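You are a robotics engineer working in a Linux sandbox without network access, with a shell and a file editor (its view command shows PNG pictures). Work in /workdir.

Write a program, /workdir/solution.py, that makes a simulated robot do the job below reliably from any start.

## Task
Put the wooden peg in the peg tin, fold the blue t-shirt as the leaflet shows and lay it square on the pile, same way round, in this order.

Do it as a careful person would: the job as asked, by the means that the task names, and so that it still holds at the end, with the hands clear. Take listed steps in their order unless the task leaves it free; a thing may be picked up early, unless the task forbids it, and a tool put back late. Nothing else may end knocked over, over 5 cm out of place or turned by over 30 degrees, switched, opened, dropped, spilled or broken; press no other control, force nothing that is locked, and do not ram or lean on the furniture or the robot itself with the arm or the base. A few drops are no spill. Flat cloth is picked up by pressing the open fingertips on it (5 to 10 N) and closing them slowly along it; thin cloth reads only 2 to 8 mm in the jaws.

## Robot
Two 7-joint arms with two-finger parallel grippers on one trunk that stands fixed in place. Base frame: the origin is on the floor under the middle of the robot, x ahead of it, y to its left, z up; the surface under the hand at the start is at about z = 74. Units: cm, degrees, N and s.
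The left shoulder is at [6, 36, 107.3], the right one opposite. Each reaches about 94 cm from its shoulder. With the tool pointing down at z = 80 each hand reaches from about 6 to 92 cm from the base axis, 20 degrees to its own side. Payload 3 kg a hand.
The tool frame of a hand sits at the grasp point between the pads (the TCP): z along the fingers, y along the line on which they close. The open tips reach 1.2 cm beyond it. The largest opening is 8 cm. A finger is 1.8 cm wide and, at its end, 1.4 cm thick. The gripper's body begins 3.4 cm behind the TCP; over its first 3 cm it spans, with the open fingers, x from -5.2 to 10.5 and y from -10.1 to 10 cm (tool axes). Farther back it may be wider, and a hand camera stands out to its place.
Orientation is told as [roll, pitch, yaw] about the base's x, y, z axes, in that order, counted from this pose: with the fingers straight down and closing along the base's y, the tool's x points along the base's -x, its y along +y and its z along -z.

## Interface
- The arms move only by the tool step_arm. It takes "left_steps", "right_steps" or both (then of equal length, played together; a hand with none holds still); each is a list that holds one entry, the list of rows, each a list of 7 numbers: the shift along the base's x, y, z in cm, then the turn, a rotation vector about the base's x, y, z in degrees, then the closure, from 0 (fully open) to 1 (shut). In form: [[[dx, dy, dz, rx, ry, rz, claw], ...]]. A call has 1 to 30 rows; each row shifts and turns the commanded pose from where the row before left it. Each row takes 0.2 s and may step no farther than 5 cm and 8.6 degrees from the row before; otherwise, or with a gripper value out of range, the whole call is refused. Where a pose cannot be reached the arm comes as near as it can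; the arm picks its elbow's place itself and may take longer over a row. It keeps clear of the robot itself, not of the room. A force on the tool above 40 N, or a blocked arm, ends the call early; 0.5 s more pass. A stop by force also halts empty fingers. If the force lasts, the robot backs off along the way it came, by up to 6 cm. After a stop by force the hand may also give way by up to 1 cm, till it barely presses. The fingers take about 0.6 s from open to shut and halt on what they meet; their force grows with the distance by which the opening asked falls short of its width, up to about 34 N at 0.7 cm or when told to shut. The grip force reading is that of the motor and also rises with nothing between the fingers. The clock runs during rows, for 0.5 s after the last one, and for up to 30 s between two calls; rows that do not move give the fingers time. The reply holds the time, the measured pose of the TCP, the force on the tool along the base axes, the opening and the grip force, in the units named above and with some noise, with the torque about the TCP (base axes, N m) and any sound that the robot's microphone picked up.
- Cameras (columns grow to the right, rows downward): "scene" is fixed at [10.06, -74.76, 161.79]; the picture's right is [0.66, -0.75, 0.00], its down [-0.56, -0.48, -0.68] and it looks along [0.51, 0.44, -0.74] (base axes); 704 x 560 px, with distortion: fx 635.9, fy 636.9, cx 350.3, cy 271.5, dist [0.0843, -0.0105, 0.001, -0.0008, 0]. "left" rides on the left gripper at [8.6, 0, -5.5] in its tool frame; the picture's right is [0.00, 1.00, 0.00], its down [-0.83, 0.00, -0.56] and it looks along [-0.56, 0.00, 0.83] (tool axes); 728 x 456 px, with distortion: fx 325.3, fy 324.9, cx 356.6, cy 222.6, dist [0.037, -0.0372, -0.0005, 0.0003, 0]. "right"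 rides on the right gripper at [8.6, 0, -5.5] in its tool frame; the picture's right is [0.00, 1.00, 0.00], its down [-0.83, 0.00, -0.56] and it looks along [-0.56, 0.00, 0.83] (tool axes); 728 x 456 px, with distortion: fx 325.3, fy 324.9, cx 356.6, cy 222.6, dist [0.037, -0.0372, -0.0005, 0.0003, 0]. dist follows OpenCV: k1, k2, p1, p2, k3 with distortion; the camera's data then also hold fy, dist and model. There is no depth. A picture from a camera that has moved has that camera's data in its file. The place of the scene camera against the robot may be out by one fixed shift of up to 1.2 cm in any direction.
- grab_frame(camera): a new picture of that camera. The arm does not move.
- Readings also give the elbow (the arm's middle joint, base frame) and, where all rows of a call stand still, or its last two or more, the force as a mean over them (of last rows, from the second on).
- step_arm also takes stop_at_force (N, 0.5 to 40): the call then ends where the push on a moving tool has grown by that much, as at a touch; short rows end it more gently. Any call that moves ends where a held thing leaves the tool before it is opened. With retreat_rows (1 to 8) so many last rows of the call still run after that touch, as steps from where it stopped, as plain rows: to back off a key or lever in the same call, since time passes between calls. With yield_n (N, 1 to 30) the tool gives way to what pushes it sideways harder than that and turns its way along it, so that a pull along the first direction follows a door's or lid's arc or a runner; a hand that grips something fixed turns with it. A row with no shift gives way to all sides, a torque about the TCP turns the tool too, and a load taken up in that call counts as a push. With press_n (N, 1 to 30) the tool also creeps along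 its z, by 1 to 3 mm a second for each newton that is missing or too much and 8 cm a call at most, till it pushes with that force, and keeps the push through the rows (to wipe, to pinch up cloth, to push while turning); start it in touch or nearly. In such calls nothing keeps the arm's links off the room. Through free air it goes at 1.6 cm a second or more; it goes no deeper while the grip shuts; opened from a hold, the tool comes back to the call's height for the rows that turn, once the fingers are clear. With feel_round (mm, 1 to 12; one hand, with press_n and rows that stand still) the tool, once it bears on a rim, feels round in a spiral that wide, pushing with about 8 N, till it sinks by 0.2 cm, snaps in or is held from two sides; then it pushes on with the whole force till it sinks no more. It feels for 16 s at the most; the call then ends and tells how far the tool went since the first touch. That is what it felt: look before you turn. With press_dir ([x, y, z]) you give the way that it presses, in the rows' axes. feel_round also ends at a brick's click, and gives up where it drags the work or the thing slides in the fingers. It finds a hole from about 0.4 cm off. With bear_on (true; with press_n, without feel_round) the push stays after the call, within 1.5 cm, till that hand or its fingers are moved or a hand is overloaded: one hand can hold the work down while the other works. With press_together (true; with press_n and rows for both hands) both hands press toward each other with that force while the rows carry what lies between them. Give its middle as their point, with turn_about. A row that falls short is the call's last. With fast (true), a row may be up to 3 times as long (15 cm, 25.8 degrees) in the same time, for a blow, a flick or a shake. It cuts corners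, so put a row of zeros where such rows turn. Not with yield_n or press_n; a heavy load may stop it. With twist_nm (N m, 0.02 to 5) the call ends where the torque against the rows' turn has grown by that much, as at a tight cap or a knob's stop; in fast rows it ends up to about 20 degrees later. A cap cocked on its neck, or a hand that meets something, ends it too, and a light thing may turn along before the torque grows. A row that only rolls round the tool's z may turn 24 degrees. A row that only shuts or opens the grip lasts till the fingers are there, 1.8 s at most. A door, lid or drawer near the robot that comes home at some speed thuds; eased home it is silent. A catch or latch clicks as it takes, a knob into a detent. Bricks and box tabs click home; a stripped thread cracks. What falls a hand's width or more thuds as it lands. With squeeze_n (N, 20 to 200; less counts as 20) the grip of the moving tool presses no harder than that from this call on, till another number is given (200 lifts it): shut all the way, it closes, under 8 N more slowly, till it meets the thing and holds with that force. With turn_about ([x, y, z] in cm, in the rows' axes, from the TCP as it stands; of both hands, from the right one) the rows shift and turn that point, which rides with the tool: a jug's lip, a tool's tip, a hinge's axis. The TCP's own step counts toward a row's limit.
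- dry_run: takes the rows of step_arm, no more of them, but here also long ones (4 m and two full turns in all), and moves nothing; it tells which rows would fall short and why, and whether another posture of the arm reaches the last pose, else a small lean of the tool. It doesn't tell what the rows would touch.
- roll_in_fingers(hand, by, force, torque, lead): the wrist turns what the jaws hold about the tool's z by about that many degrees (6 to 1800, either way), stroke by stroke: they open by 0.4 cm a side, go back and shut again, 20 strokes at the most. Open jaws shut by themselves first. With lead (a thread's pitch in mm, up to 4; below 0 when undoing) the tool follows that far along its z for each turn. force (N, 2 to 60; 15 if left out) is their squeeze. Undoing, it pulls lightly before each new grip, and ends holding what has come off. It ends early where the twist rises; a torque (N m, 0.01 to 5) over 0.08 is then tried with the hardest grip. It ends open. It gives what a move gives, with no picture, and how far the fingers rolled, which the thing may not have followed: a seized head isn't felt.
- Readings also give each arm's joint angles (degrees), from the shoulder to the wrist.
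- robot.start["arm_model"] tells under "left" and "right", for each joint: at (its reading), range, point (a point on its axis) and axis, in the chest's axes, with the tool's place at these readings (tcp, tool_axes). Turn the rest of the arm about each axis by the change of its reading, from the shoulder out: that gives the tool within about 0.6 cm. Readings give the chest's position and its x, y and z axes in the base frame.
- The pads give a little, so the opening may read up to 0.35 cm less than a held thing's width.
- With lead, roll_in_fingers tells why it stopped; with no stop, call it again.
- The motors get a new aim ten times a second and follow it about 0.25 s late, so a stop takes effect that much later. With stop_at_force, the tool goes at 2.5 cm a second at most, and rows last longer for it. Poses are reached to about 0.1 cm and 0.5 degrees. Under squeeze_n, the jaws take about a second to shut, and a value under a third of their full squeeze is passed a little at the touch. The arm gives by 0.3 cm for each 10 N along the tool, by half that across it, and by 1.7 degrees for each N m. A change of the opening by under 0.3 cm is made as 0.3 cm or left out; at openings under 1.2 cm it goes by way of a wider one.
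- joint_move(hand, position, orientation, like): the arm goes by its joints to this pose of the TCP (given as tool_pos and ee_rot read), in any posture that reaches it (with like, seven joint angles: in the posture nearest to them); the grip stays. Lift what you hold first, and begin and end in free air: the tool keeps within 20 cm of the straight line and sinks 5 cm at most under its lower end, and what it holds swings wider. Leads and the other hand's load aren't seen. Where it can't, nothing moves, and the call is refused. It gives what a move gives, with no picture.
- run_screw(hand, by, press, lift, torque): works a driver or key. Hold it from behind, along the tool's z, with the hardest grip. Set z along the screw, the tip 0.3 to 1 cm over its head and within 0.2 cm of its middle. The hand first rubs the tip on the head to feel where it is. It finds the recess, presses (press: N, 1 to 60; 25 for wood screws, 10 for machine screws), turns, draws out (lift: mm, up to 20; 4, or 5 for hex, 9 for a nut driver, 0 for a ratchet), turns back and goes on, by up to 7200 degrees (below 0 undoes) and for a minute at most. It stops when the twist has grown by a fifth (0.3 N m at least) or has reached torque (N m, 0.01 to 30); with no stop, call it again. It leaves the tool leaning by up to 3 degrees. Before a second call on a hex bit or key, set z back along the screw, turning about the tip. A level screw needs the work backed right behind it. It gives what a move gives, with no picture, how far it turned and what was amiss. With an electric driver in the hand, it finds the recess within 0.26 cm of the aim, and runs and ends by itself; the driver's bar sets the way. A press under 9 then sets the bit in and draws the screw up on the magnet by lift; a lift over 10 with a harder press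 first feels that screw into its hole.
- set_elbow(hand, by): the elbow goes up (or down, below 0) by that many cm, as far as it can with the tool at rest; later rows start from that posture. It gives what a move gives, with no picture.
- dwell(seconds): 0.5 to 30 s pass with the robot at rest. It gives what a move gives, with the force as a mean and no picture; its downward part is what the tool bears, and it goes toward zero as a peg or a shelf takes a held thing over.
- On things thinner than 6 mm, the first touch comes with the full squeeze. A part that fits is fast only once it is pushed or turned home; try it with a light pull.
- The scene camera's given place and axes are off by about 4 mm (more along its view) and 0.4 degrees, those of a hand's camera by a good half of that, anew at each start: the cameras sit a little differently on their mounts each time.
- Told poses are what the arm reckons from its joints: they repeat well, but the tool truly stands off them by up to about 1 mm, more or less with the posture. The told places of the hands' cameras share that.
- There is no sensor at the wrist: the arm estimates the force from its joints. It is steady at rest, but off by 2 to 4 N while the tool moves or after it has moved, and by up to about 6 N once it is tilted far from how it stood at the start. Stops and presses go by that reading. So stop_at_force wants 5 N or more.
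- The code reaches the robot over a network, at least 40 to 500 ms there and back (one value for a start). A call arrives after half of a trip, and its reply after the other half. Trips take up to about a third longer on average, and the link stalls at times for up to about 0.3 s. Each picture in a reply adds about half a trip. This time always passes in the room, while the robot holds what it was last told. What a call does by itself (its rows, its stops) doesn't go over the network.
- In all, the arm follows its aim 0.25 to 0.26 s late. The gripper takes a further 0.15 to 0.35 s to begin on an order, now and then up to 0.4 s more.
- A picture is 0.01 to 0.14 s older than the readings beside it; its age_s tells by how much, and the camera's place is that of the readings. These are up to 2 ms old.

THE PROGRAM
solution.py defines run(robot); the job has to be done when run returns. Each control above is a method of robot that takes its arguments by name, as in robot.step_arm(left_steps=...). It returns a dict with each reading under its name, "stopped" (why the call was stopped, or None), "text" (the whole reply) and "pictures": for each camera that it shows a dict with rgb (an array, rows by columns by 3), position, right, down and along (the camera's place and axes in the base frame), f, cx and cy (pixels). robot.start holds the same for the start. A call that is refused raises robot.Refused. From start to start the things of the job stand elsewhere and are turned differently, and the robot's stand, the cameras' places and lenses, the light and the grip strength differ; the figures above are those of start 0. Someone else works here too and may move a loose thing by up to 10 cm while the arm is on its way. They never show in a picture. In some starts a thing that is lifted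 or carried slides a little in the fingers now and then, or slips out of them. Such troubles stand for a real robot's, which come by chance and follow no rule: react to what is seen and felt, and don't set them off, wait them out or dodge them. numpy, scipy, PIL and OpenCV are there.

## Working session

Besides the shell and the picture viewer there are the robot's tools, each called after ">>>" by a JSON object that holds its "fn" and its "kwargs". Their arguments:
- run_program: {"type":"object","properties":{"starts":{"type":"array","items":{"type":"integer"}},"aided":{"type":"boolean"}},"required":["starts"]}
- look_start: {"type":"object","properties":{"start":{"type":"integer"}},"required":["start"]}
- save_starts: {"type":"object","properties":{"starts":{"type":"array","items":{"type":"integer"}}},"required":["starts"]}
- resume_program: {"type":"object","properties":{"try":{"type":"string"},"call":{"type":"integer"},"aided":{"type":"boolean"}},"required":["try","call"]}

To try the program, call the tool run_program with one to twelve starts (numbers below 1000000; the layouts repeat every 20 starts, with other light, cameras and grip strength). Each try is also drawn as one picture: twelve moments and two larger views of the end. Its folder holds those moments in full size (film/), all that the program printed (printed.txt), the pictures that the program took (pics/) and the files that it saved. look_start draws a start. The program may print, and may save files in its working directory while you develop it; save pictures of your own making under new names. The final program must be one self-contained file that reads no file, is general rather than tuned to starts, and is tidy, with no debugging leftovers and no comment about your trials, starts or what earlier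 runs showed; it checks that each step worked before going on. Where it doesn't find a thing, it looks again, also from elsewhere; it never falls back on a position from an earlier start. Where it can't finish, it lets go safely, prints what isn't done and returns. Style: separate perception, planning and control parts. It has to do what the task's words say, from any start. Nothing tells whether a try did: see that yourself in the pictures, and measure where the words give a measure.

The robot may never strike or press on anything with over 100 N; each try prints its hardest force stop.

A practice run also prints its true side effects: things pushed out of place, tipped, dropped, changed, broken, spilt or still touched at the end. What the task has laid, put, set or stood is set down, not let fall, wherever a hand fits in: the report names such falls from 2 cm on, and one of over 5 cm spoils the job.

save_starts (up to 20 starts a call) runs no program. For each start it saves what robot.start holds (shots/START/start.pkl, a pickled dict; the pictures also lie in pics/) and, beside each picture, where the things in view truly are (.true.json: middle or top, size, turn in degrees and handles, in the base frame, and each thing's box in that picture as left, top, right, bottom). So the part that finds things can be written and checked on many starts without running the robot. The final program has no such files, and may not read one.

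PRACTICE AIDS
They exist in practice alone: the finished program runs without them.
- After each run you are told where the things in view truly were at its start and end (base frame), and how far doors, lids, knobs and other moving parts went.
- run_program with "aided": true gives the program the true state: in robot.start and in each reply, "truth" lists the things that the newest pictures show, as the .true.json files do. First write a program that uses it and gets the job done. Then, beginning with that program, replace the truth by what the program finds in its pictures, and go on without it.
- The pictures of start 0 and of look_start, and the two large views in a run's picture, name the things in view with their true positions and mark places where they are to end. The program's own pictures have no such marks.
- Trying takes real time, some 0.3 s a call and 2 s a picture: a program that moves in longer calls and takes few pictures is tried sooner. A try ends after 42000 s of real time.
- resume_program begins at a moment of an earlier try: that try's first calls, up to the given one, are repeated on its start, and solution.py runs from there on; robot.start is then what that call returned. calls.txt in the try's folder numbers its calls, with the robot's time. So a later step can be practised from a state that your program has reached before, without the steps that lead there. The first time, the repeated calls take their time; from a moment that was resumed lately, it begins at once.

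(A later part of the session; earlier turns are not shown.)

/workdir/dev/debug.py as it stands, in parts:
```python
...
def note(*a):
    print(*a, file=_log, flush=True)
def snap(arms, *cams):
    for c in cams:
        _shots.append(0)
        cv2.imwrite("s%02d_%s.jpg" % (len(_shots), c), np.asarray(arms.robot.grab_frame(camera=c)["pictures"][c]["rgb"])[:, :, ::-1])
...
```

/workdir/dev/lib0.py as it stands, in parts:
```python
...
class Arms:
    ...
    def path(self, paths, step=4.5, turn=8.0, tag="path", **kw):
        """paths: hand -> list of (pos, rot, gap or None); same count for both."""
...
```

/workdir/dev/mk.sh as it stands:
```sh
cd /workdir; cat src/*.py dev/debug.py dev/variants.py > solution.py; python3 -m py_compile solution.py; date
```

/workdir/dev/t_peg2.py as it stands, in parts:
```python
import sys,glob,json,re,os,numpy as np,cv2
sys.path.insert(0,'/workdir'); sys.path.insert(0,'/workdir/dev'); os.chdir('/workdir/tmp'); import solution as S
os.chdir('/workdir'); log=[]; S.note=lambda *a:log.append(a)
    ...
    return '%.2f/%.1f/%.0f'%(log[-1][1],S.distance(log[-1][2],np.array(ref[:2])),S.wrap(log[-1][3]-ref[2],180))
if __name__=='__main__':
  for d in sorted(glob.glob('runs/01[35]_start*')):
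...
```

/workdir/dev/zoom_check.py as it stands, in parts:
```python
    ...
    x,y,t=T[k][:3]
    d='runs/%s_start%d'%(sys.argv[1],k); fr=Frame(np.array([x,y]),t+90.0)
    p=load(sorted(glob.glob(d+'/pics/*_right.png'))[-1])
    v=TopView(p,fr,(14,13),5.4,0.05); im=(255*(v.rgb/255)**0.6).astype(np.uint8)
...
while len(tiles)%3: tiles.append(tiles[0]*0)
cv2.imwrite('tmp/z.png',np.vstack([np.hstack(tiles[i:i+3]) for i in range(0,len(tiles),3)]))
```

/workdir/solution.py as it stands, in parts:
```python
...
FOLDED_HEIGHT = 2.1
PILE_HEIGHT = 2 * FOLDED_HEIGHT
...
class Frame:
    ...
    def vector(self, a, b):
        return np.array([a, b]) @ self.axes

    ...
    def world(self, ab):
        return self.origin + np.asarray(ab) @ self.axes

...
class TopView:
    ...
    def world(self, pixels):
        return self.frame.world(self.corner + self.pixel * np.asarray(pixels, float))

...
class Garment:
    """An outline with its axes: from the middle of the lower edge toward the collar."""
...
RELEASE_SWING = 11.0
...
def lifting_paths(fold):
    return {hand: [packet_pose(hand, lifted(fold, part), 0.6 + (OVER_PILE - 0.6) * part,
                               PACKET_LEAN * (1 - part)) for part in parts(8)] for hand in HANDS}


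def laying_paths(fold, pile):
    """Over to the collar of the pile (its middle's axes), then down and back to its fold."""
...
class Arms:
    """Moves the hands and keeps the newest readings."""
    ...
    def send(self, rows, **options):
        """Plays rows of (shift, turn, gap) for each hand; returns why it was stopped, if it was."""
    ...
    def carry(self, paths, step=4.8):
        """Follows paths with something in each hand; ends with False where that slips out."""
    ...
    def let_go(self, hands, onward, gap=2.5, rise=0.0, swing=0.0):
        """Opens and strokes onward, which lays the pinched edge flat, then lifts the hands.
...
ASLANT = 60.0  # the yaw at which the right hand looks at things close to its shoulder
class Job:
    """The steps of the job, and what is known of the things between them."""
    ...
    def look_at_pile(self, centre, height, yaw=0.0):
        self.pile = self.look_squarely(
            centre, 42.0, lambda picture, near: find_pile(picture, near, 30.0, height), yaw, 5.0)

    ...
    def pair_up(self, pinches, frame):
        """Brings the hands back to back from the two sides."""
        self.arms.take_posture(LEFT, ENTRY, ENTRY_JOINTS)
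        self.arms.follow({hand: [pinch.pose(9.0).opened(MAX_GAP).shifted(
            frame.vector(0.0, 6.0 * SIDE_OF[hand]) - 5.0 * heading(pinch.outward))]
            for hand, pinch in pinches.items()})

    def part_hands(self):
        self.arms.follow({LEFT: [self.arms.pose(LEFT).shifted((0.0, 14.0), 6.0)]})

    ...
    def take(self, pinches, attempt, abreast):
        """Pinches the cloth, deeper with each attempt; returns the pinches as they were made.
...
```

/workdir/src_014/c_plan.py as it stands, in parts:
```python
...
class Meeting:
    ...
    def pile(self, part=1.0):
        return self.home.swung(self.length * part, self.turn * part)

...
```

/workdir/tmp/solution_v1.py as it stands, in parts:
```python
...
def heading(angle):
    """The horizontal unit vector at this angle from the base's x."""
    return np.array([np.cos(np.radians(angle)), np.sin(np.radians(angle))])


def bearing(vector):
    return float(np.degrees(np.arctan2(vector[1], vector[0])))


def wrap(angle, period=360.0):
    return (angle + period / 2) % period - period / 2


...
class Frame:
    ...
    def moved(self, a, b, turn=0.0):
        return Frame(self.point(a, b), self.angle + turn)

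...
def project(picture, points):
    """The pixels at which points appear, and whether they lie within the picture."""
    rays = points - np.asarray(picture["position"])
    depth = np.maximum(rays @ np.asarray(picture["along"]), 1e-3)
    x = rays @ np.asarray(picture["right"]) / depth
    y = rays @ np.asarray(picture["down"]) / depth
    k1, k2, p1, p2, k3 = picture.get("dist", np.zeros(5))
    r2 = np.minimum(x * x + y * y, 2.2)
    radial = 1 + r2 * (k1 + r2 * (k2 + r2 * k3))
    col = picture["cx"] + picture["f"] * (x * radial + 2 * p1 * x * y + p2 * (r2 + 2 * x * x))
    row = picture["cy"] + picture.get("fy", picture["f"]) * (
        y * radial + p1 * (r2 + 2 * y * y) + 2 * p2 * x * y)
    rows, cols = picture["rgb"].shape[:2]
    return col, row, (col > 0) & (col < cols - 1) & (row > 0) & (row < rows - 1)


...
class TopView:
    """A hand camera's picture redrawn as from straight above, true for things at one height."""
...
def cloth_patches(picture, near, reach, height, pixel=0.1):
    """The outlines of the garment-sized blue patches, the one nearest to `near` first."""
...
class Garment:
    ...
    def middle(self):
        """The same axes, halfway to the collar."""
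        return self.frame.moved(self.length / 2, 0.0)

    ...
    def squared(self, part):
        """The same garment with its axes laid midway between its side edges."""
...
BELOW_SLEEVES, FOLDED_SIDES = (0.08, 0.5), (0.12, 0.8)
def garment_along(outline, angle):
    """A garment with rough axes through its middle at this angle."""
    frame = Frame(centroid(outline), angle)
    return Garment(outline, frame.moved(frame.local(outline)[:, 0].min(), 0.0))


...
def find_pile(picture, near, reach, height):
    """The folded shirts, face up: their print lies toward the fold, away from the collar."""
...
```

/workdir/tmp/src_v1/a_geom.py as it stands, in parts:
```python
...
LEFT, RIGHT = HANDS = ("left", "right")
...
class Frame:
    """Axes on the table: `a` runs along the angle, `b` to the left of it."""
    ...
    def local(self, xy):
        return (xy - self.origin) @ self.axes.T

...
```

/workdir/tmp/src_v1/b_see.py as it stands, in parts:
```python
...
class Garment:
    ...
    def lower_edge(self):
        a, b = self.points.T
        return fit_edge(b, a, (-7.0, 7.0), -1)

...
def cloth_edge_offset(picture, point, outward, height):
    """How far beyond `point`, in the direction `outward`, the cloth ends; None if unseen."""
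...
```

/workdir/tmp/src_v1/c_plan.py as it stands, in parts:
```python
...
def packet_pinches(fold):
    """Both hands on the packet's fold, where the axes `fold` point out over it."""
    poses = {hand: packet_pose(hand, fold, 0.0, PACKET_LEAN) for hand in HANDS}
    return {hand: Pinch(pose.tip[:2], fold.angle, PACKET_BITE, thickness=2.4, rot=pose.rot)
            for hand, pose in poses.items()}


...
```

```bash
cd /workdir; sed -n '/^class Edge/,/^def find_leaflet/p' src/b_see.py | head -260; cat dev/variants.py; cat runs/026_start2615/calls.txt | sed -n 75,140p | cut -c1-150
```

```text
class Edge:
    """A straight edge: one coordinate as a function of the other."""
    offset: float
    slope: float

    def at(self, place):
        return self.offset + self.slope * place

    @property
    def angle(self):
        return float(np.degrees(np.arctan(self.slope)))


def fit_edge(along, across, span, side):
    """The line through the outermost points on one side (+1 or -1), untroubled by a few bumps."""
    places, values = [], []
    for place in np.arange(span[0], span[1] + 0.01, 0.5):
        near = np.abs(along - place) < 0.15
        if near.any():
            places.append(place)
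            values.append(side * np.max(side * across[near]))
    if len(places) < 4:
        raise NotSeen("an edge of the cloth isn't where it should be")
    places, values = np.array(places), np.array(values)
    i, j = np.triu_indices(len(places), max(1, len(places) // 3))
    slope = np.median((values[j] - values[i]) / (places[j] - places[i]))
    return Edge(float(np.median(values - slope * places)), float(slope))


@dataclass(frozen=True)
class Garment:
    """An outline with its axes: from the middle of the lower edge toward the collar."""
    outline: np.ndarray
    frame: Frame

    @property
    def points(self):
        return self.frame.local(self.outline)

    @property
    def length(self):
        return float(self.points[:, 0].max())

    @property
    def middle(self):
        """The same axes, halfway to the collar."""
        return self.frame.moved(self.length / 2, 0.0)

    def extent(self, side, part=(0.0, 1.0)):
        """How far this part of its length reaches to one side of the axis."""
        a, b = self.points.T
        return float(np.max(side * b[(a >= part[0] * self.length) & (a <= part[1] * self.length)]))

    def side_edge(self, side, part):
        a, b = self.points.T
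        return fit_edge(a, b, np.multiply(part, self.length), side)

    def lower_edge(self):
        a, b = self.points.T
        return fit_edge(b, a, (-7.0, 7.0), -1)

    def width(self, part):
        middle = np.mean(part) * self.length
        return self.side_edge(1, part).at(middle) - self.side_edge(-1, part).at(middle)

    def cuff(self, side):
        """The outer tip of a sleeve and the edge of its opening."""
        a, b = self.points.T
        tip = np.median(a[side * b > np.max(side * b) - 0.2])
        return tip, fit_edge(a, b, (tip - 7.0, tip - 1.5), side)

    def squared(self, part):
        """The same garment with its axes laid midway between its side edges."""
        garment = self
        for _ in range(3):
            left, right = garment.side_edge(1, part), garment.side_edge(-1, part)
            garment = garment.with_axis((left.offset + right.offset) / 2,
                                        (left.angle + right.angle) / 2)
        return garment

    def squared_to_side(self, side, half_width):
        """The same garment with its axes laid half a width from one side edge."""
        garment = self
        for _ in range(3):
            edge = garment.side_edge(side, BELOW_SLEEVES)
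            garment = garment.with_axis(edge.offset - side * half_width, edge.angle)
        return garment

    def with_axis(self, offset, turn):
        turned = replace(self, frame=self.frame.moved(0.0, offset, turn))
        return replace(self, frame=turned.frame.moved(turned.lower_edge().offset, 0.0))


# The parts of a garment's length over which its sides are straight, spread and folded.
BELOW_SLEEVES, FOLDED_SIDES = (0.08, 0.5), (0.12, 0.8)


def garment_along(outline, angle):
    """A garment with rough axes through its middle at this angle."""
    frame = Frame(centroid(outline), angle)
    return Garment(outline, frame.moved(frame.local(outline)[:, 0].min(), 0.0))


def find_folded(picture, near, angle, reach, height):
    """The garment with straight sides that lies about there and at about this angle."""
    return garment_along(cloth_patches(picture, near, reach, height)[0], angle).squared(FOLDED_SIDES)


def has_folded_size(garment, tolerance):
    return (abs(garment.length - FOLDED_LENGTH) < tolerance
            and abs(garment.width(FOLDED_SIDES) - FOLDED_WIDTH) < tolerance)


def find_spread_shirt(picture, near, reach):
    """Roughly where the spread shirt lies."""
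    outline = max(cloth_patches(picture, near, reach, 0.3, 0.15), key=area)
    if area(outline) < 2.5 * FOLDED_WIDTH * FOLDED_LENGTH:
        raise NotSeen("the spread t-shirt can't be seen")
    return centroid(outline)


def spread_garment(outline):
    """A spread shirt's axis is its mirror line, and its sleeves are at the collar's end."""
    centre, sample = centroid(outline), outline[::max(1, len(outline) // 200)]

    def mismatch(angle):
        points = Frame(centre, angle).local(sample)
        return np.linalg.norm(points[:, None] - points * [1, -1], axis=2).min(axis=1).mean()

    angle = min(np.arange(-90.0, 90.0, 2.0), key=mismatch)
    if mismatch(angle) > 1.0:
        raise NotSeen("the spread t-shirt can't be seen whole")
    a, b = Frame(centre, angle).local(outline).T
    angle = angle if a[np.argmax(np.abs(b))] > 0 else wrap(angle + 180)
    return garment_along(outline, angle).squared(BELOW_SLEEVES)


def red_print(picture, outline, height):
    """The middle of the red print within an outline, or None."""
    view = TopView(picture, Frame(centroid(outline), 0.0), 16.0, height)
    red = view.seen & (view.red > 1.1 * (view.green + view.blue) + 5)
    for patch in view.outlines(red, least_area=12.0):
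        if cv2.pointPolygonTest(outline.astype(np.float32), tuple(centroid(patch)), False) > 0:
            return centroid(patch)
    return None


def find_pile(picture, near, reach, height):
    """The folded shirts, face up: their print lies toward the fold, away from the collar."""
    for outline in cloth_patches(picture, near, reach, height - 0.4 * FOLDED_HEIGHT):
        middle = red_print(picture, outline, height)
        if middle is not None and area(outline) < 2 * FOLDED_WIDTH * FOLDED_LENGTH:
            toward_collar = bearing(centroid(outline) - middle)
            box_angle = cv2.minAreaRect(outline.astype(np.float32))[2]
            angle = toward_collar + wrap(box_angle - toward_collar, 90.0)
            return garment_along(outline, angle).squared(FOLDED_SIDES)
    raise NotSeen("the pile can't be seen")


def cloth_edge_offset(picture, point, outward, height):
    """How far beyond `point`, in the direction `outward`, the cloth ends; None if unseen."""
    view = TopView(picture, Frame(point, outward), (2.5, 0.8), height, 0.05)
    share = view.cloth().mean(axis=0)
    if share[:4].mean() < 0.7 or share[-4:].mean() > 0.3:
        return None
    return float(view.corner[0] + view.pixel * share.sum())


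VARIANTS = {}
75 129.9 s grab_frame
76 133.5 s step_arm
77 135.3 s step_arm
78 141.8 s step_arm
79 143.4 s step_arm
80 144.8 s step_arm
81 148.2 s step_arm
82 148.2 s grab_frame
83 151.4 s step_arm
84 168.9 s step_arm
85 170.3 s step_arm
86 172.8 s step_arm
87 172.9 s grab_frame
88 174.5 s step_arm
89 174.6 s grab_frame
90 176.7 s joint_move
91 180.2 s step_arm
92 182.1 s step_arm
93 182.2 s grab_frame
94 182.3 s grab_frame
95 183.9 s step_arm
96 186.0 s step_arm
97 188.8 s step_arm
98 191.0 s step_arm
99 197.3 s step_arm
100 202.9 s step_arm
101 204.7 s step_arm
102 206.1 s step_arm
103 209.3 s step_arm
104 209.3 s grab_frame
105 211.6 s step_arm
106 229.2 s step_arm
107 230.5 s step_arm
108 233.3 s step_arm
109 233.3 s grab_frame
```

```bash
cd /workdir; cat > dev/stages.py <<'EOF'
import sys,glob,json,cv2,numpy as np
sys.path.insert(0,'/workdir/tmp'); sys.dont_write_bytecode=True
from solution_v1 import *
def load(f):
    p=json.load(open(f[:-4]+'.json')); p['rgb']=np.ascontiguousarray(cv2.imread(f)[:,:,::-1]); p['gap']=8.0; return p
def centre(p,beyond=0):
    h=p['position'][2]-74; yaw=bearing(np.array(p['right']))+90
    return np.array(p['position'][:2])+(0.14*h-beyond)*heading(yaw)
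def tile(p,g,h,L,label):
    v=TopView(p,g.frame.moved(L/2-2,0),(L/2,13),h,0.1); im=(255*(v.rgb/255)**0.6).astype(np.uint8)
    im=np.ascontiguousarray(im.transpose(1,0,2)[::-1,::-1,::-1])
    for x in (40,130,220): im[::5,x]=(0,255,255)
    if L>30: im=cv2.resize(im,(im.shape[1],281),interpolation=cv2.INTER_AREA)
    im=cv2.resize(im,(260,280)); cv2.putText(im,label,(4,14),0,0.45,(0,0,0),1); return im
def stages(d):
    R=[load(f) for f in sorted(glob.glob(d+'/pics/*_right.png'))[-9:]]
    strip,_,hem,pile0,pile1,turned,_,laid,end=R
    def box(p,c,h,guess,reach=32.0):
        o=cloth_patches(p,c,reach,h)[0]; a=cv2.minAreaRect(o.astype(np.float32))[2]
        return garment_along(o,guess+wrap(a-guess,90)).squared(FOLDED_SIDES)
    gs=box(strip,centre(strip),0.7,0,41.0); gh=box(hem,centre(hem),1.3,gs.frame.angle)
    gp=find_pile(pile1,centre(pile1,5),30.0,4.2)
    gt=box(turned,centre(turned),1.3,gp.frame.angle+180)
    gl=find_pile(laid,gp.middle.origin,30.0,6.3); ge=find_pile(end,centre(end,5),30.0,6.3)
    return dict(strip=(strip,gs,0.7),hem=(hem,gh,1.3),turned=(turned,gt,1.3),pile=(pile1,gp,3.4),laid=(laid,gl,5.4),end=(end,ge,5.4))
if __name__=='__main__':
    rows=[]
    for k in sys.argv[1:]:
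        d=sorted(glob.glob('runs/*_start'+k))[-1]; S=stages(d)
        rows.append(np.hstack([tile(*S[n],50 if n=='strip' else 28,'%s %s %.0f'%(k,n,S[n][1].frame.angle)) for n in ('strip','hem','turned','laid','end')]))
    cv2.imwrite('tmp/z.png',np.vstack(rows))
EOF
python3 dev/stages.py 2615 321 2738 2859 200
```

```text
(no output)
```

View /workdir/tmp/z.png

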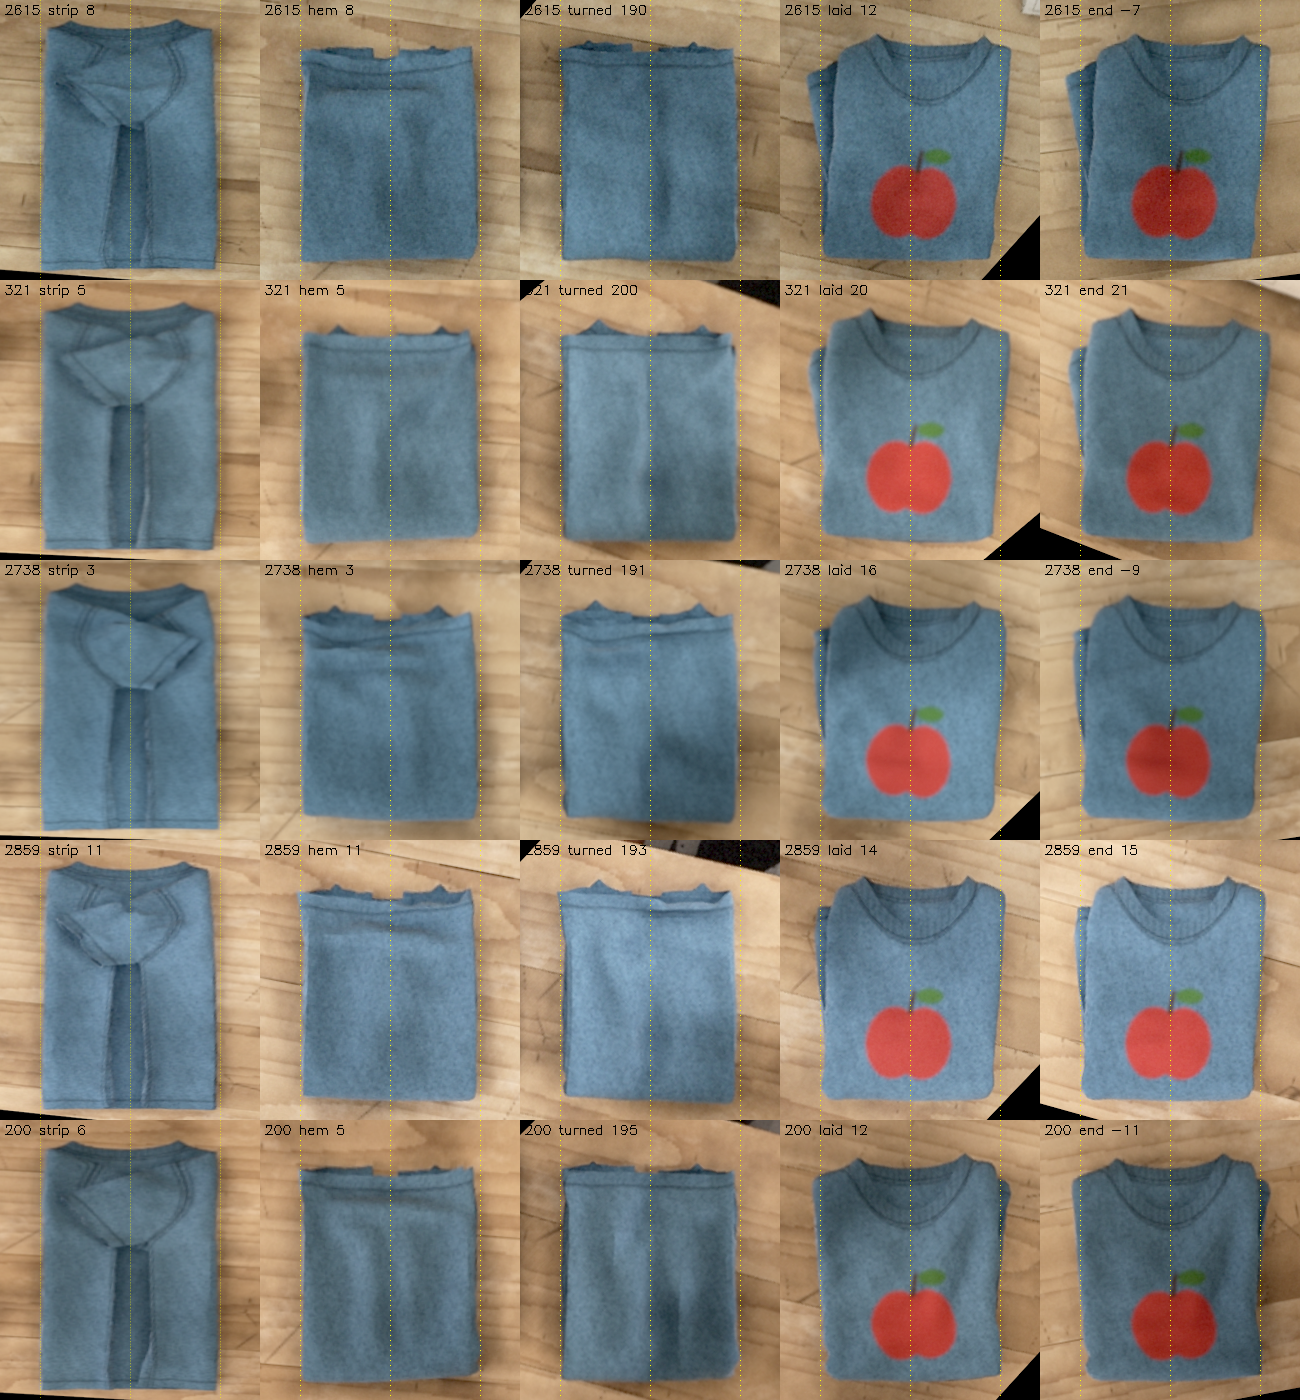

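```bash
cd /workdir; ls -ld --time-style=full-iso runs/* | awk '{print $6,$7,$9}' | sed 's/_start.*//' | awk '{k=$3; t[k]=$1" "substr($2,1,8); n[k]++} END{for(k in t) print k,n[k],t[k]}' | sort | tail -14; nproc; cat dev/flip3.py | head -80; cat dev/mont.py
```

```text
runs/013 12 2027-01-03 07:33:26
runs/014 12 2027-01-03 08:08:17
runs/015 12 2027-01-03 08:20:12
runs/016 12 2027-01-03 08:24:48
runs/017 12 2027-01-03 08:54:42
runs/018 12 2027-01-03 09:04:09
runs/019 1 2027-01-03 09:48:45
runs/020 1 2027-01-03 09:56:49
runs/021 1 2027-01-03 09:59:08
runs/022 12 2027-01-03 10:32:50
runs/023 9 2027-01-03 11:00:35
runs/024 6 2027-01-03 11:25:17
runs/025 12 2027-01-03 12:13:04
runs/026 8 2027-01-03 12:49:40
2

def truth(robot):
    for t in robot.grab_frame(camera="right").get("truth", []):
        if "shirt" in t["name"] and "leaf" not in t["name"]: note({k: v for k, v in t.items() if k in ("name", "centre", "yaw", "top_z", "own_corners", "neck")})

def twist(arms, c0, c1, yaw0, turn, base=0.0, force=4.0):
    p = Pose(above(c0, base + 8), attitude(yaw0), 8.0)
    arms.follow({RIGHT: [p.at_height(base + 14), p.at_height(base + 4.5), p.at_height(base + 1.6)]})
    arms.press((RIGHT,), force, 6)
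    z = arms.pose(RIGHT).tip[2] - TABLE_Z
    arms.send(arms.rows_along({RIGHT: [Pose(above(c0 + (c1 - c0) * k, z), attitude(yaw0 + turn * k)) for k in np.linspace(0, 1, 5)[1:]]}, 1.6, 7), press_n=force)
    arms.follow({RIGHT: [arms.pose(RIGHT).shifted(up=k) for k in (1.5, 4, 9)]})

def arc(c, s, turn):
    chord = s * np.sinc(turn / 360)
    return Frame(c.origin + chord * heading(c.angle + 90 + turn / 2), c.angle + turn)

def push(arms, c, s, turn, lean):
    side = np.sign(s)
    def P(f, off, z): return Pose(above(f.point(0, -side * (9.3 + 0.8 + off)), z), attitude(f.angle + 90, f.vector(0, -side * lean)), 8.0)
    z = 0.6 + 0.01 * lean
    arms.follow({RIGHT: [P(c, 2.5, 14), P(c, 2.5, 4), P(c, 2.5, 2), P(c, 2.5, z)]})
    snap(arms, RIGHT, "scene")
    arms.follow({RIGHT: [P(arc(c, s * k, turn * k), 0, z) for k in np.linspace(0, 1, 25)]}, step=1.3)
    snap(arms, RIGHT, "scene")
    e = arc(c, s, turn)
    arms.follow({RIGHT: [P(e, 2.5, z + 0.5), P(e, 4, 14)]})
    return e

def flip_test(robot):
    arms = Arms(robot)
    f = Frame(np.array([56.77, -13.75]), 4.6); L = 22.5
    home = Frame(np.array([39.72, -62.83]), -18.3).moved(11, 0); top = 4.2
    at = np.array([52.0, -12.0])
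    twist(arms, f.point(L / 2, 0), at, -80, 187)
    arms.follow({RIGHT: [Pose(above(at, 20), attitude(30))]})
    picture, outline = look_at_cloth(arms, at + [4, 0], 38, 1.3)
    packet = garment_along(outline, 184).squared((0.15, 0.75)); show("twisted", picture, packet, 1.3); truth(robot)
    s, turn = 28.0, 28.0
    dock = push(arms, home, s, turn, 0.0); note("dock", dock)
    picture, outline = look_at_cloth(arms, dock.origin + [4, 0], 40, 3.4)
    pile = folded_shirt(outline, red_print(picture, outline, 3.4)); show("docked", picture, pile, 3.4); truth(robot)
    L, bite = packet.length, 3.2
    f = packet.frame.moved(0, 0, -180)
    sides = ((LEFT, 1), (RIGHT, -1))
    pinches = {hand: Pinch(f.point(0, 6.5 * side), f.angle, bite, 2.4, hem_attitude(f, side, 6)) for hand, side in sides}
    arms.follow({hand: [pinches[hand].pose(12.0).shifted(f.vector(0, 6 * side)).opened(MAX_GAP)] for hand, side in sides})
    pinches = take(arms, pinches, (), 7)
    hang = L - bite + 3.0
    g = pile.frame.moved(pile.length / 2, 0)
    def both(pts): return {hand: [Pose(above(q.point(0, 6.5 * side), z), attitude(q.angle - 90 * side, q.vector(lean, (12 + (more if side > 0 else 0)) * side))) for q, z, lean, more in pts] for hand, side in sides}
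    pts = [(f.moved(-bite - 0.45 * hang * k ** 1.5, 0), 0.6 + (hang + 1) * k, 6 * (1 - k), 0) for k in np.linspace(0, 1, 8)[1:]]
    q0, q1 = pts[-1][0], g.moved(13.0, 0)
    for k in (1 - np.cos(np.linspace(0, np.pi, 11)[1:])) / 2:
        pts.append((Frame(q0.origin + (q1.origin - q0.origin) * k, q0.angle + (q1.angle - q0.angle) * k), hang + 1 + (top + 0.0) * min(1, 4 * k ** 0.8), 0, 10 * k))
    a1 = -11.3 + 2.0
    for part in np.linspace(0, 1, 15)[1:]:
        cos, sin = heading(90 * part)
        pts.append((g.moved(13 + (a1 - 13) * (0.2 * sin + 0.8 * part), 0), top + 2.0 + (hang - 1) * (0.2 * cos + 0.8 * (1 - part)), -12 * part, 10 * (1 - part)))
    arms.follow(both(pts), step=4.8)
    let_go(arms, HANDS, g.vector(-4.0, 0), 3.5, 0.8)
    arms.follow({LEFT: [arms.pose(LEFT).shifted((0, 18), 8)]})
    picture, outline = look_at_cloth(arms, dock.origin + [4, 0], 40, 4.6, {LEFT: [PARK]})
    show("laid", picture, Garment(outline, pile.frame), 5.2); truth(robot); snap(arms, "scene")
    push(arms, g, -s, -turn, 35.0)
    picture, outline = look_at_cloth(arms, home.origin + [4, 0], 40, 4.6)
    show("end", picture, Garment(outline, home.moved(-11, 0)), 5.2); truth(robot); snap(arms, "scene")
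_run = flip_test
VARIANTS = {}
import sys,glob,cv2,numpy as np,os
def mont(files,out,cols=3,w=560):
    h=int(w*float(os.environ.get("AR",0.7))); ims=[]
    for f in files:
        im=cv2.imread(f) if isinstance(f,str) else f
        s=min(w/im.shape[1],h/im.shape[0]); im=cv2.resize(im,None,fx=s,fy=s,interpolation=cv2.INTER_AREA)
        c=np.zeros((h,w,3),np.uint8); c[:im.shape[0],:im.shape[1]]=im[:h,:w]
        if isinstance(f,str): cv2.putText(c,f.replace('runs/','').replace('/pics','')[:-4],(3,14),0,0.5,(0,255,255),1)
        ims.append(c)
    while len(ims)%cols: ims.append(np.zeros_like(ims[0]))
    cv2.imwrite(out,np.vstack([np.hstack(ims[i:i+cols]) for i in range(0,len(ims),cols)]))
if __name__=='__main__':
    mont(sys.argv[3:],'tmp/m.png',int(sys.argv[1]),int(sys.argv[2]))
```

```bash
cd /workdir; cat > dev/stage_tab.py <<'EOF'
import sys; sys.path.insert(0,'/workdir/dev')
from stages import *
import pickle
out={}
for run in ('025','026'):
    T=eval(open('tmp/t%s.txt'%run).read())
    for k,(x,y,t,nx,ny,_,_) in T.items():
        d='runs/%s_start%d'%(run,k); S=stages(d); gt,gp,gl,ge=[S[n][1] for n in ('turned','pile','laid','end')]
        fold=Frame(gt.frame.origin,wrap(gt.frame.angle+180)); P=packet_pinches(fold)
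        pl=load(sorted(glob.glob(d+'/pics/*_left.png'))[-1]); pr=load(sorted(glob.glob(d+'/pics/*_right.png'))[-3])
        o=[cloth_edge_offset(p,P[h].edge,P[h].outward,1.2) for p,h in ((pl,LEFT),(pr,RIGHT))]
        out[k]=(fold.origin.round(2).tolist(),round(fold.angle,2),gp.middle.origin.round(2).tolist(),round(gp.middle.angle,2))
        print('%5d neck %+.1f | offs %+.2f %+.2f diff %+.2f | foldang %+.1f | len %.1f | fold %s %.0f | pile-fold ang %+.1f rel %s'%(k,ge.frame.local(np.array([nx,ny]))[1],*o,o[0]-o[1],gt.lower_edge().angle,gt.length,fold.origin.round(),fold.angle,gp.frame.angle-fold.angle,fold.local(gp.middle.origin).round()))
open('tmp/frames.txt','w').write(repr(out))
EOF
python3 dev/stage_tab.py | sort -k3 -g
```

```text
 2615 neck -1.7 | offs -0.22 -0.20 diff -0.02 | foldang +1.0 | len 21.8 | fold [59. -8.] 10 | pile-fold ang -0.8 rel [-12. -22.]
  321 neck -1.4 | offs +0.42 -0.10 diff +0.53 | foldang -0.1 | len 21.8 | fold [ 48. -16.] 20 | pile-fold ang -2.1 rel [-13. -22.]
  563 neck -1.1 | offs -0.31 -0.24 diff -0.07 | foldang -0.2 | len 22.0 | fold [ 48. -17.] 17 | pile-fold ang -1.1 rel [-13. -22.]
 2738 neck -1.0 | offs +0.65 -0.42 diff +1.06 | foldang +2.1 | len 21.7 | fold [ 49. -17.] 11 | pile-fold ang +1.8 rel [-11. -23.]
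 2859 neck -0.8 | offs +0.68 -0.31 diff +0.98 | foldang +2.5 | len 21.8 | fold [ 47. -18.] 13 | pile-fold ang -0.5 rel [-13. -23.]
  926 neck -0.7 | offs +0.08 +0.06 diff +0.02 | foldang +0.5 | len 22.0 | fold [ 47. -19.] 12 | pile-fold ang -0.6 rel [-13. -22.]
 1417 neck -0.6 | offs +0.05 -0.29 diff +0.35 | foldang -0.1 | len 21.9 | fold [ 46. -21.] 12 | pile-fold ang -0.9 rel [-13. -22.]
 2373 neck -0.6 | offs +0.10 -0.40 diff +0.50 | foldang +0.8 | len 22.3 | fold [ 59. -11.] 16 | pile-fold ang -1.9 rel [-17. -22.]
 2494 neck -0.5 | offs +0.54 -0.20 diff +0.74 | foldang +1.1 | len 22.2 | fold [ 57. -12.] 19 | pile-fold ang -2.3 rel [-15. -22.]
 1168 neck -0.4 | offs +0.42 +0.22 diff +0.20 | foldang -2.3 | len 22.0 | fold [ 50. -17.] 14 | pile-fold ang -1.0 rel [-16. -22.]
 2010 neck -0.2 | offs -0.50 -0.54 diff +0.04 | foldang +1.3 | len 21.9 | fold [62. -4.] 22 | pile-fold ang -0.7 rel [-13. -22.]
  442 neck -0.1 | offs -0.00 -0.09 diff +0.09 | foldang -0.2 | len 21.8 | fold [57. -7.] 16 | pile-fold ang -2.5 rel [-11. -22.]
 1396 neck -0.1 | offs -0.68 -0.63 diff -0.05 | foldang +0.7 | len 21.9 | fold [71. -7.] 27 | pile-fold ang -2.1 rel [-31. -21.]
  200 neck +0.0 | offs -0.30 -0.37 diff +0.07 | foldang -0.9 | len 21.6 | fold [ 55. -12.] 15 | pile-fold ang -2.6 rel [-13. -22.]
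 1289 neck +0.1 | offs +0.81 -0.58 diff +1.39 | foldang +3.5 | len 22.0 | fold [ 55. -12.] 16 | pile-fold ang -0.6 rel [-12. -22.]
  684 neck +0.2 | offs +0.12 -0.15 diff +0.27 | foldang +0.9 | len 22.0 | fold [ 48. -18.] 11 | pile-fold ang -0.8 rel [-12. -22.]
 1047 neck +0.3 | offs +0.10 -0.27 diff +0.37 | foldang +0.6 | len 21.7 | fold [ 50. -15.] 22 | pile-fold ang -0.2 rel [-12. -23.]
 2131 neck +0.4 | offs +0.18 +0.16 diff +0.01 | foldang -0.9 | len 21.8 | fold [ 52. -14.] 20 | pile-fold ang -0.6 rel [-11. -22.]
 2252 neck +0.4 | offs +0.56 -0.01 diff +0.57 | foldang +0.7 | len 22.3 | fold [ 50. -15.] 20 | pile-fold ang -0.3 rel [-12. -23.]
  805 neck +0.6 | offs +0.65 -0.09 diff +0.74 | foldang +1.5 | len 21.6 | fold [ 55. -13.] 10 | pile-fold ang -1.9 rel [-14. -22.]
```

```bash
cd /workdir; cat > dev/lay1.py <<'EOF'

FRAMES = __FRAMES__
def setup(robot, k):
    job = Job(Arms(robot))
    job.arms.send({h: [(np.zeros(3), np.zeros(3), 8.0)] for h in HANDS})
    fo, fa, po, pa = FRAMES[k]
    f = Frame(np.array(fo), fa + 180); p = Frame(np.array(po), pa).moved(-11, 0)
    box = np.array([[0, -9], [22, -9], [22, 9], [0, 9.0]])
    job.shirt, job.pile = Garment(f.world(box), f), Garment(p.world(box), p)
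    return job
def lay_test(robot):
    job = setup(robot, 2615); arms, pile = job.arms, job.pile.middle
    fold = Frame(job.shirt.frame.origin, wrap(job.shirt.frame.angle + 180.0))
    job.pair_up(packet_pinches(fold), fold)
    job.take(packet_pinches(fold), 0, abreast=True); snap(arms, LEFT, RIGHT, "scene")
    up = lifting_paths(fold)
    arms.carry({h: p[:3] for h, p in up.items()}); snap(arms, LEFT, RIGHT, "scene")
    arms.carry({h: p[3:] for h, p in up.items()}); snap(arms, LEFT, RIGHT, "scene")
    way = laying_paths(fold, pile)
    for i, j in ((0, 14), (14, 17), (17, 21), (21, 99)):
        arms.carry({h: p[i:j] for h, p in way.items()}); snap(arms, LEFT, RIGHT, "scene")
    arms.let_go(HANDS, pile.vector(-4.0, 0.0), gap=3.5, rise=0.7, swing=RELEASE_SWING)
    job.part_hands(); job.look_at_pile(pile.origin, PILE_HEIGHT + FOLDED_HEIGHT, ASLANT)
def run(robot):
    try: lay_test(robot)
    except Exception as e: note(traceback.format_exc()); print("EXC", repr(e)[:200])
EOF
cat > dev/mkl.sh <<'EOF'
cd /workdir; python3 - "$@" <<'P'
import sys,glob
s=''.join(open(f).read() for f in sorted(glob.glob('src/*.py'))+['dev/debug.py','dev/lay1.py']+sys.argv[1:])
open('solution.py','w').write(s.replace('__FRAMES__',open('tmp/frames.txt').read()))
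P
python3 -m py_compile solution.py; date
EOF
sh dev/mkl.sh
```

```text
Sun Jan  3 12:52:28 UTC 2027
```

>>> {"fn": "resume_program", "kwargs": {"try": "026_start2615", "call": 88, "aided": true}}

```text
start 2615: the program ran to its end; ended at 217 s after 42 calls; force stops 0; side effects: sr pile was pushed out of place; picture: runs/027_start2615/film.png
truly, at the start (base frame, cm): wooden peg middle [33.9, 16.9, 74.8], turned 93.0 degrees; peg tin middle [42.7, 26.7, 76.5], turned 179.0 degrees; blue t-shirt middle [50.1, -19.5, 74.2], its own corners (two of the hem, then the upper outer ends) [[28.2, -37.7, 74.2], [25.8, -4.5, 74.2], [59.8, 6.5, 74.3], [63.3, -43.8, 74.3]], the middle of its top edge [70.3, -18.0, 74.2], 100% lying open
truly, at the end (base frame, cm): wooden peg middle [42.7, 26.9, 77.3], turned -9.0 degrees; peg tin middle [42.9, 26.9, 76.5], turned 179.0 degrees; blue t-shirt middle [50.9, -31.9, 79.4], its own corners (two of the hem, then the upper outer ends) [[60.3, -25.9, 78.9], [62.2, -34.7, 78.7], [53.9, -25.0, 80.3], [53.8, -38.3, 79.7]], the middle of its top edge [62.4, -31.4, 78.3], 27% lying open; folded blue t-shirt middle [50.9, -31.3, 77.1], turned -82.0 degrees; folded blue t-shirt middle [52.0, -30.8, 75.0], turned -82.0 degrees
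```

```bash
cd /workdir; cut -c1-330 runs/027_start2615/log.txt | sed 's/ q\[[^]]*\]//g'; d=runs/027_start2615; python3 - <<'EOF'
import glob,cv2,numpy as np
d='runs/027_start2615'
F=sorted(glob.glob(d+'/s*.jpg')); rows=[]
for i in range(0,21,3):
    l,r,s=[cv2.imread(f) for f in F[i:i+3]]
    rows.append(np.hstack([cv2.resize(x,(400,250),interpolation=cv2.INTER_AREA) for x in (l,r,s[60:440,50:658])]))
cv2.imwrite('tmp/m.png',(255*(np.vstack(rows)/255)**0.7).astype(np.uint8))
EOF
ls $d
```

```text
t=176.1 run/lay_test/setup | l [40.0, 42.0, 99.0] [0, 0, 0] F[0, -1, 1] gap 7.97 gf 0 | r [48.5, -8.7, 102.7] [0, 20, 60] F[0, 0, 0] gap 7.99 gf 0
posture [  4.   5.  24. 143.  -4.  32.  33.] None
t=181.3 lay_test/pair_up/follow | l [50.3, 3.5, 85.4] [-6, -19, -79] F[-1, 0, 0] gap 7.97 gf 0 | r [54.6, -20.8, 85.4] [6, -8, 100] F[0, -2, 0] gap 7.99 gf 0
t=182.4 take/aim/follow | l [56.1, -1.7, 78.9] [-6, -19, -79] F[0, 0, 1] gap 7.97 gf 0 | r [58.4, -14.0, 78.9] [6, -8, 100] F[1, -1, 0] gap 7.99 gf 0
edge offset -0.17499999999999982
edge offset -0.16718749999999982
t=184.2 new/take/follow | l [56.2, -1.6, 75.7] [-7, -19, -78] F[-1, 0, 2] gap 4.05 gf 0 | r [58.4, -14.0, 75.5] [6, -9, 100] F[1, -1, 0] gap 4.08 gf 0
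t=186.4 take/pinch/press | l [56.1, -2.0, 74.8] [-7, -19, -78] F[-1, 2, 6] gap 4.08 gf 0 | r [58.4, -13.9, 74.6] [6, -9, 100] F[1, -1, 8] gap 4.10 gf 1
t=189.1 new/take/pinch | l [54.5, -2.3, 74.9] [-6, -19, -78] F[2, 0, 11] gap 0.70 gf 16 | r [56.8, -14.2, 74.9] [6, -9, 100] F[2, 0, 7] gap 0.78 gf 14
t=190.6 run/lay_test/carry | l [51.8, -2.3, 83.6] [-4, -19, -79] F[0, -2, -1] gap 0.70 gf 16 | r [54.0, -14.9, 83.5] [4, -9, 100] F[2, 1, -1] gap 0.73 gf 12
t=193.2 run/lay_test/carry | l [45.1, -3.6, 99.9] [0, -19, -80] F[-1, 0, 0] gap 0.70 gf 16 | r [47.3, -16.0, 99.9] [0, -8, 100] F[1, 0, -1] gap 0.73 gf 12
t=197.7 run/lay_test/carry | l [64.9, -23.0, 99.9] [12, -19, -83] F[-1, 0, -1] gap 0.70 gf 16 | r [67.0, -35.4, 99.9] [-12, -8, 100] F[1, 0, -1] gap 0.73 gf 11
t=199.1 run/lay_test/carry | l [62.5, -23.3, 94.8] [12, -19, -82] F[0, 0, 0] gap 0.70 gf 16 | r [64.5, -35.7, 94.6] [-12, -8, 101] F[0, -1, 0] gap 0.73 gf 12
t=201.1 run/lay_test/carry | l [55.9, -24.4, 89.3] [12, -19, -83] F[-2, -1, 0] gap 0.70 gf 15 | r [58.0, -36.8, 89.4] [-12, -8, 100] F[1, 0, 0] gap 0.73 gf 13
t=203.6 run/lay_test/carry | l [43.1, -26.6, 80.3] [0, -19, -81] F[1, 0, 1] gap 0.70 gf 17 | r [45.1, -39.0, 80.2] [0, -8, 99] F[1, 1, 0] gap 0.73 gf 12
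t=209.4 lay_test/let_go/set_gap | l [43.0, -26.6, 80.2] [0, -19, -81] F[1, 0, 0] gap 3.51 gf 0 | r [45.1, -39.0, 80.2] [0, -8, 99] F[1, 0, 0] gap 3.54 gf 0
t=211.0 lay_test/let_go/follow | l [39.1, -27.1, 88.1] [-12, -18, -77] F[0, 0, -1] gap 3.51 gf 0 | r [41.1, -39.7, 88.1] [11, -8, 98] F[1, 0, 0] gap 3.54 gf 0
t=212.4 lay_test/part_hands/follow | l [39.1, -13.3, 94.1] [-12, -19, -77] F[0, 0, 0] gap 3.51 gf 0
t=216.2 look_squarely/look/follow | l [40.0, 42.0, 99.0] [0, 0, 0] F[0, 0, 1] gap 7.97 gf 0 | r [53.2, -27.4, 106.8] [0, 20, 60] F[0, 0, 0] gap 7.99 gf 0
   truth {'centre': [50.9, -31.9, 79.4], 'top_z': 81.7, 'own_corners': [[60.3, -25.9, 78.9], [62.2, -34.7, 78.7], [53.9, -25.0, 80.3], [53.8, -38.3, 79.7]], 'neck': [62.4, -31.4, 78.3]}
   truth {'centre': [50.9, -31.3, 77.1], 'yaw': -82.0}
   truth {'centre': [52.0, -30.8, 75.0], 'yaw': -82.0}
SHOW laid [ 40.61 -33.67] ang 8.3 len 22.62 left 8.03..10.11 right -8.05..-10.02 ext 9.9 9.5 a0 0.0 hemang -0.8
calls.txt
film
film.png
log.txt
o01_laid.jpg
pics
printed.txt
s01_left.jpg
s02_right.jpg
s03_scene.jpg
s04_left.jpg
s05_right.jpg
s06_scene.jpg
s07_left.jpg
s08_right.jpg
s09_scene.jpg
s10_left.jpg
s11_right.jpg
s12_scene.jpg
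s13_left.jpg
s14_right.jpg
s15_scene.jpg
s16_left.jpg
s17_right.jpg
s18_scene.jpg
s19_left.jpg
s20_right.jpg
s21_scene.jpg
s22_scene.jpg
solution.py
```

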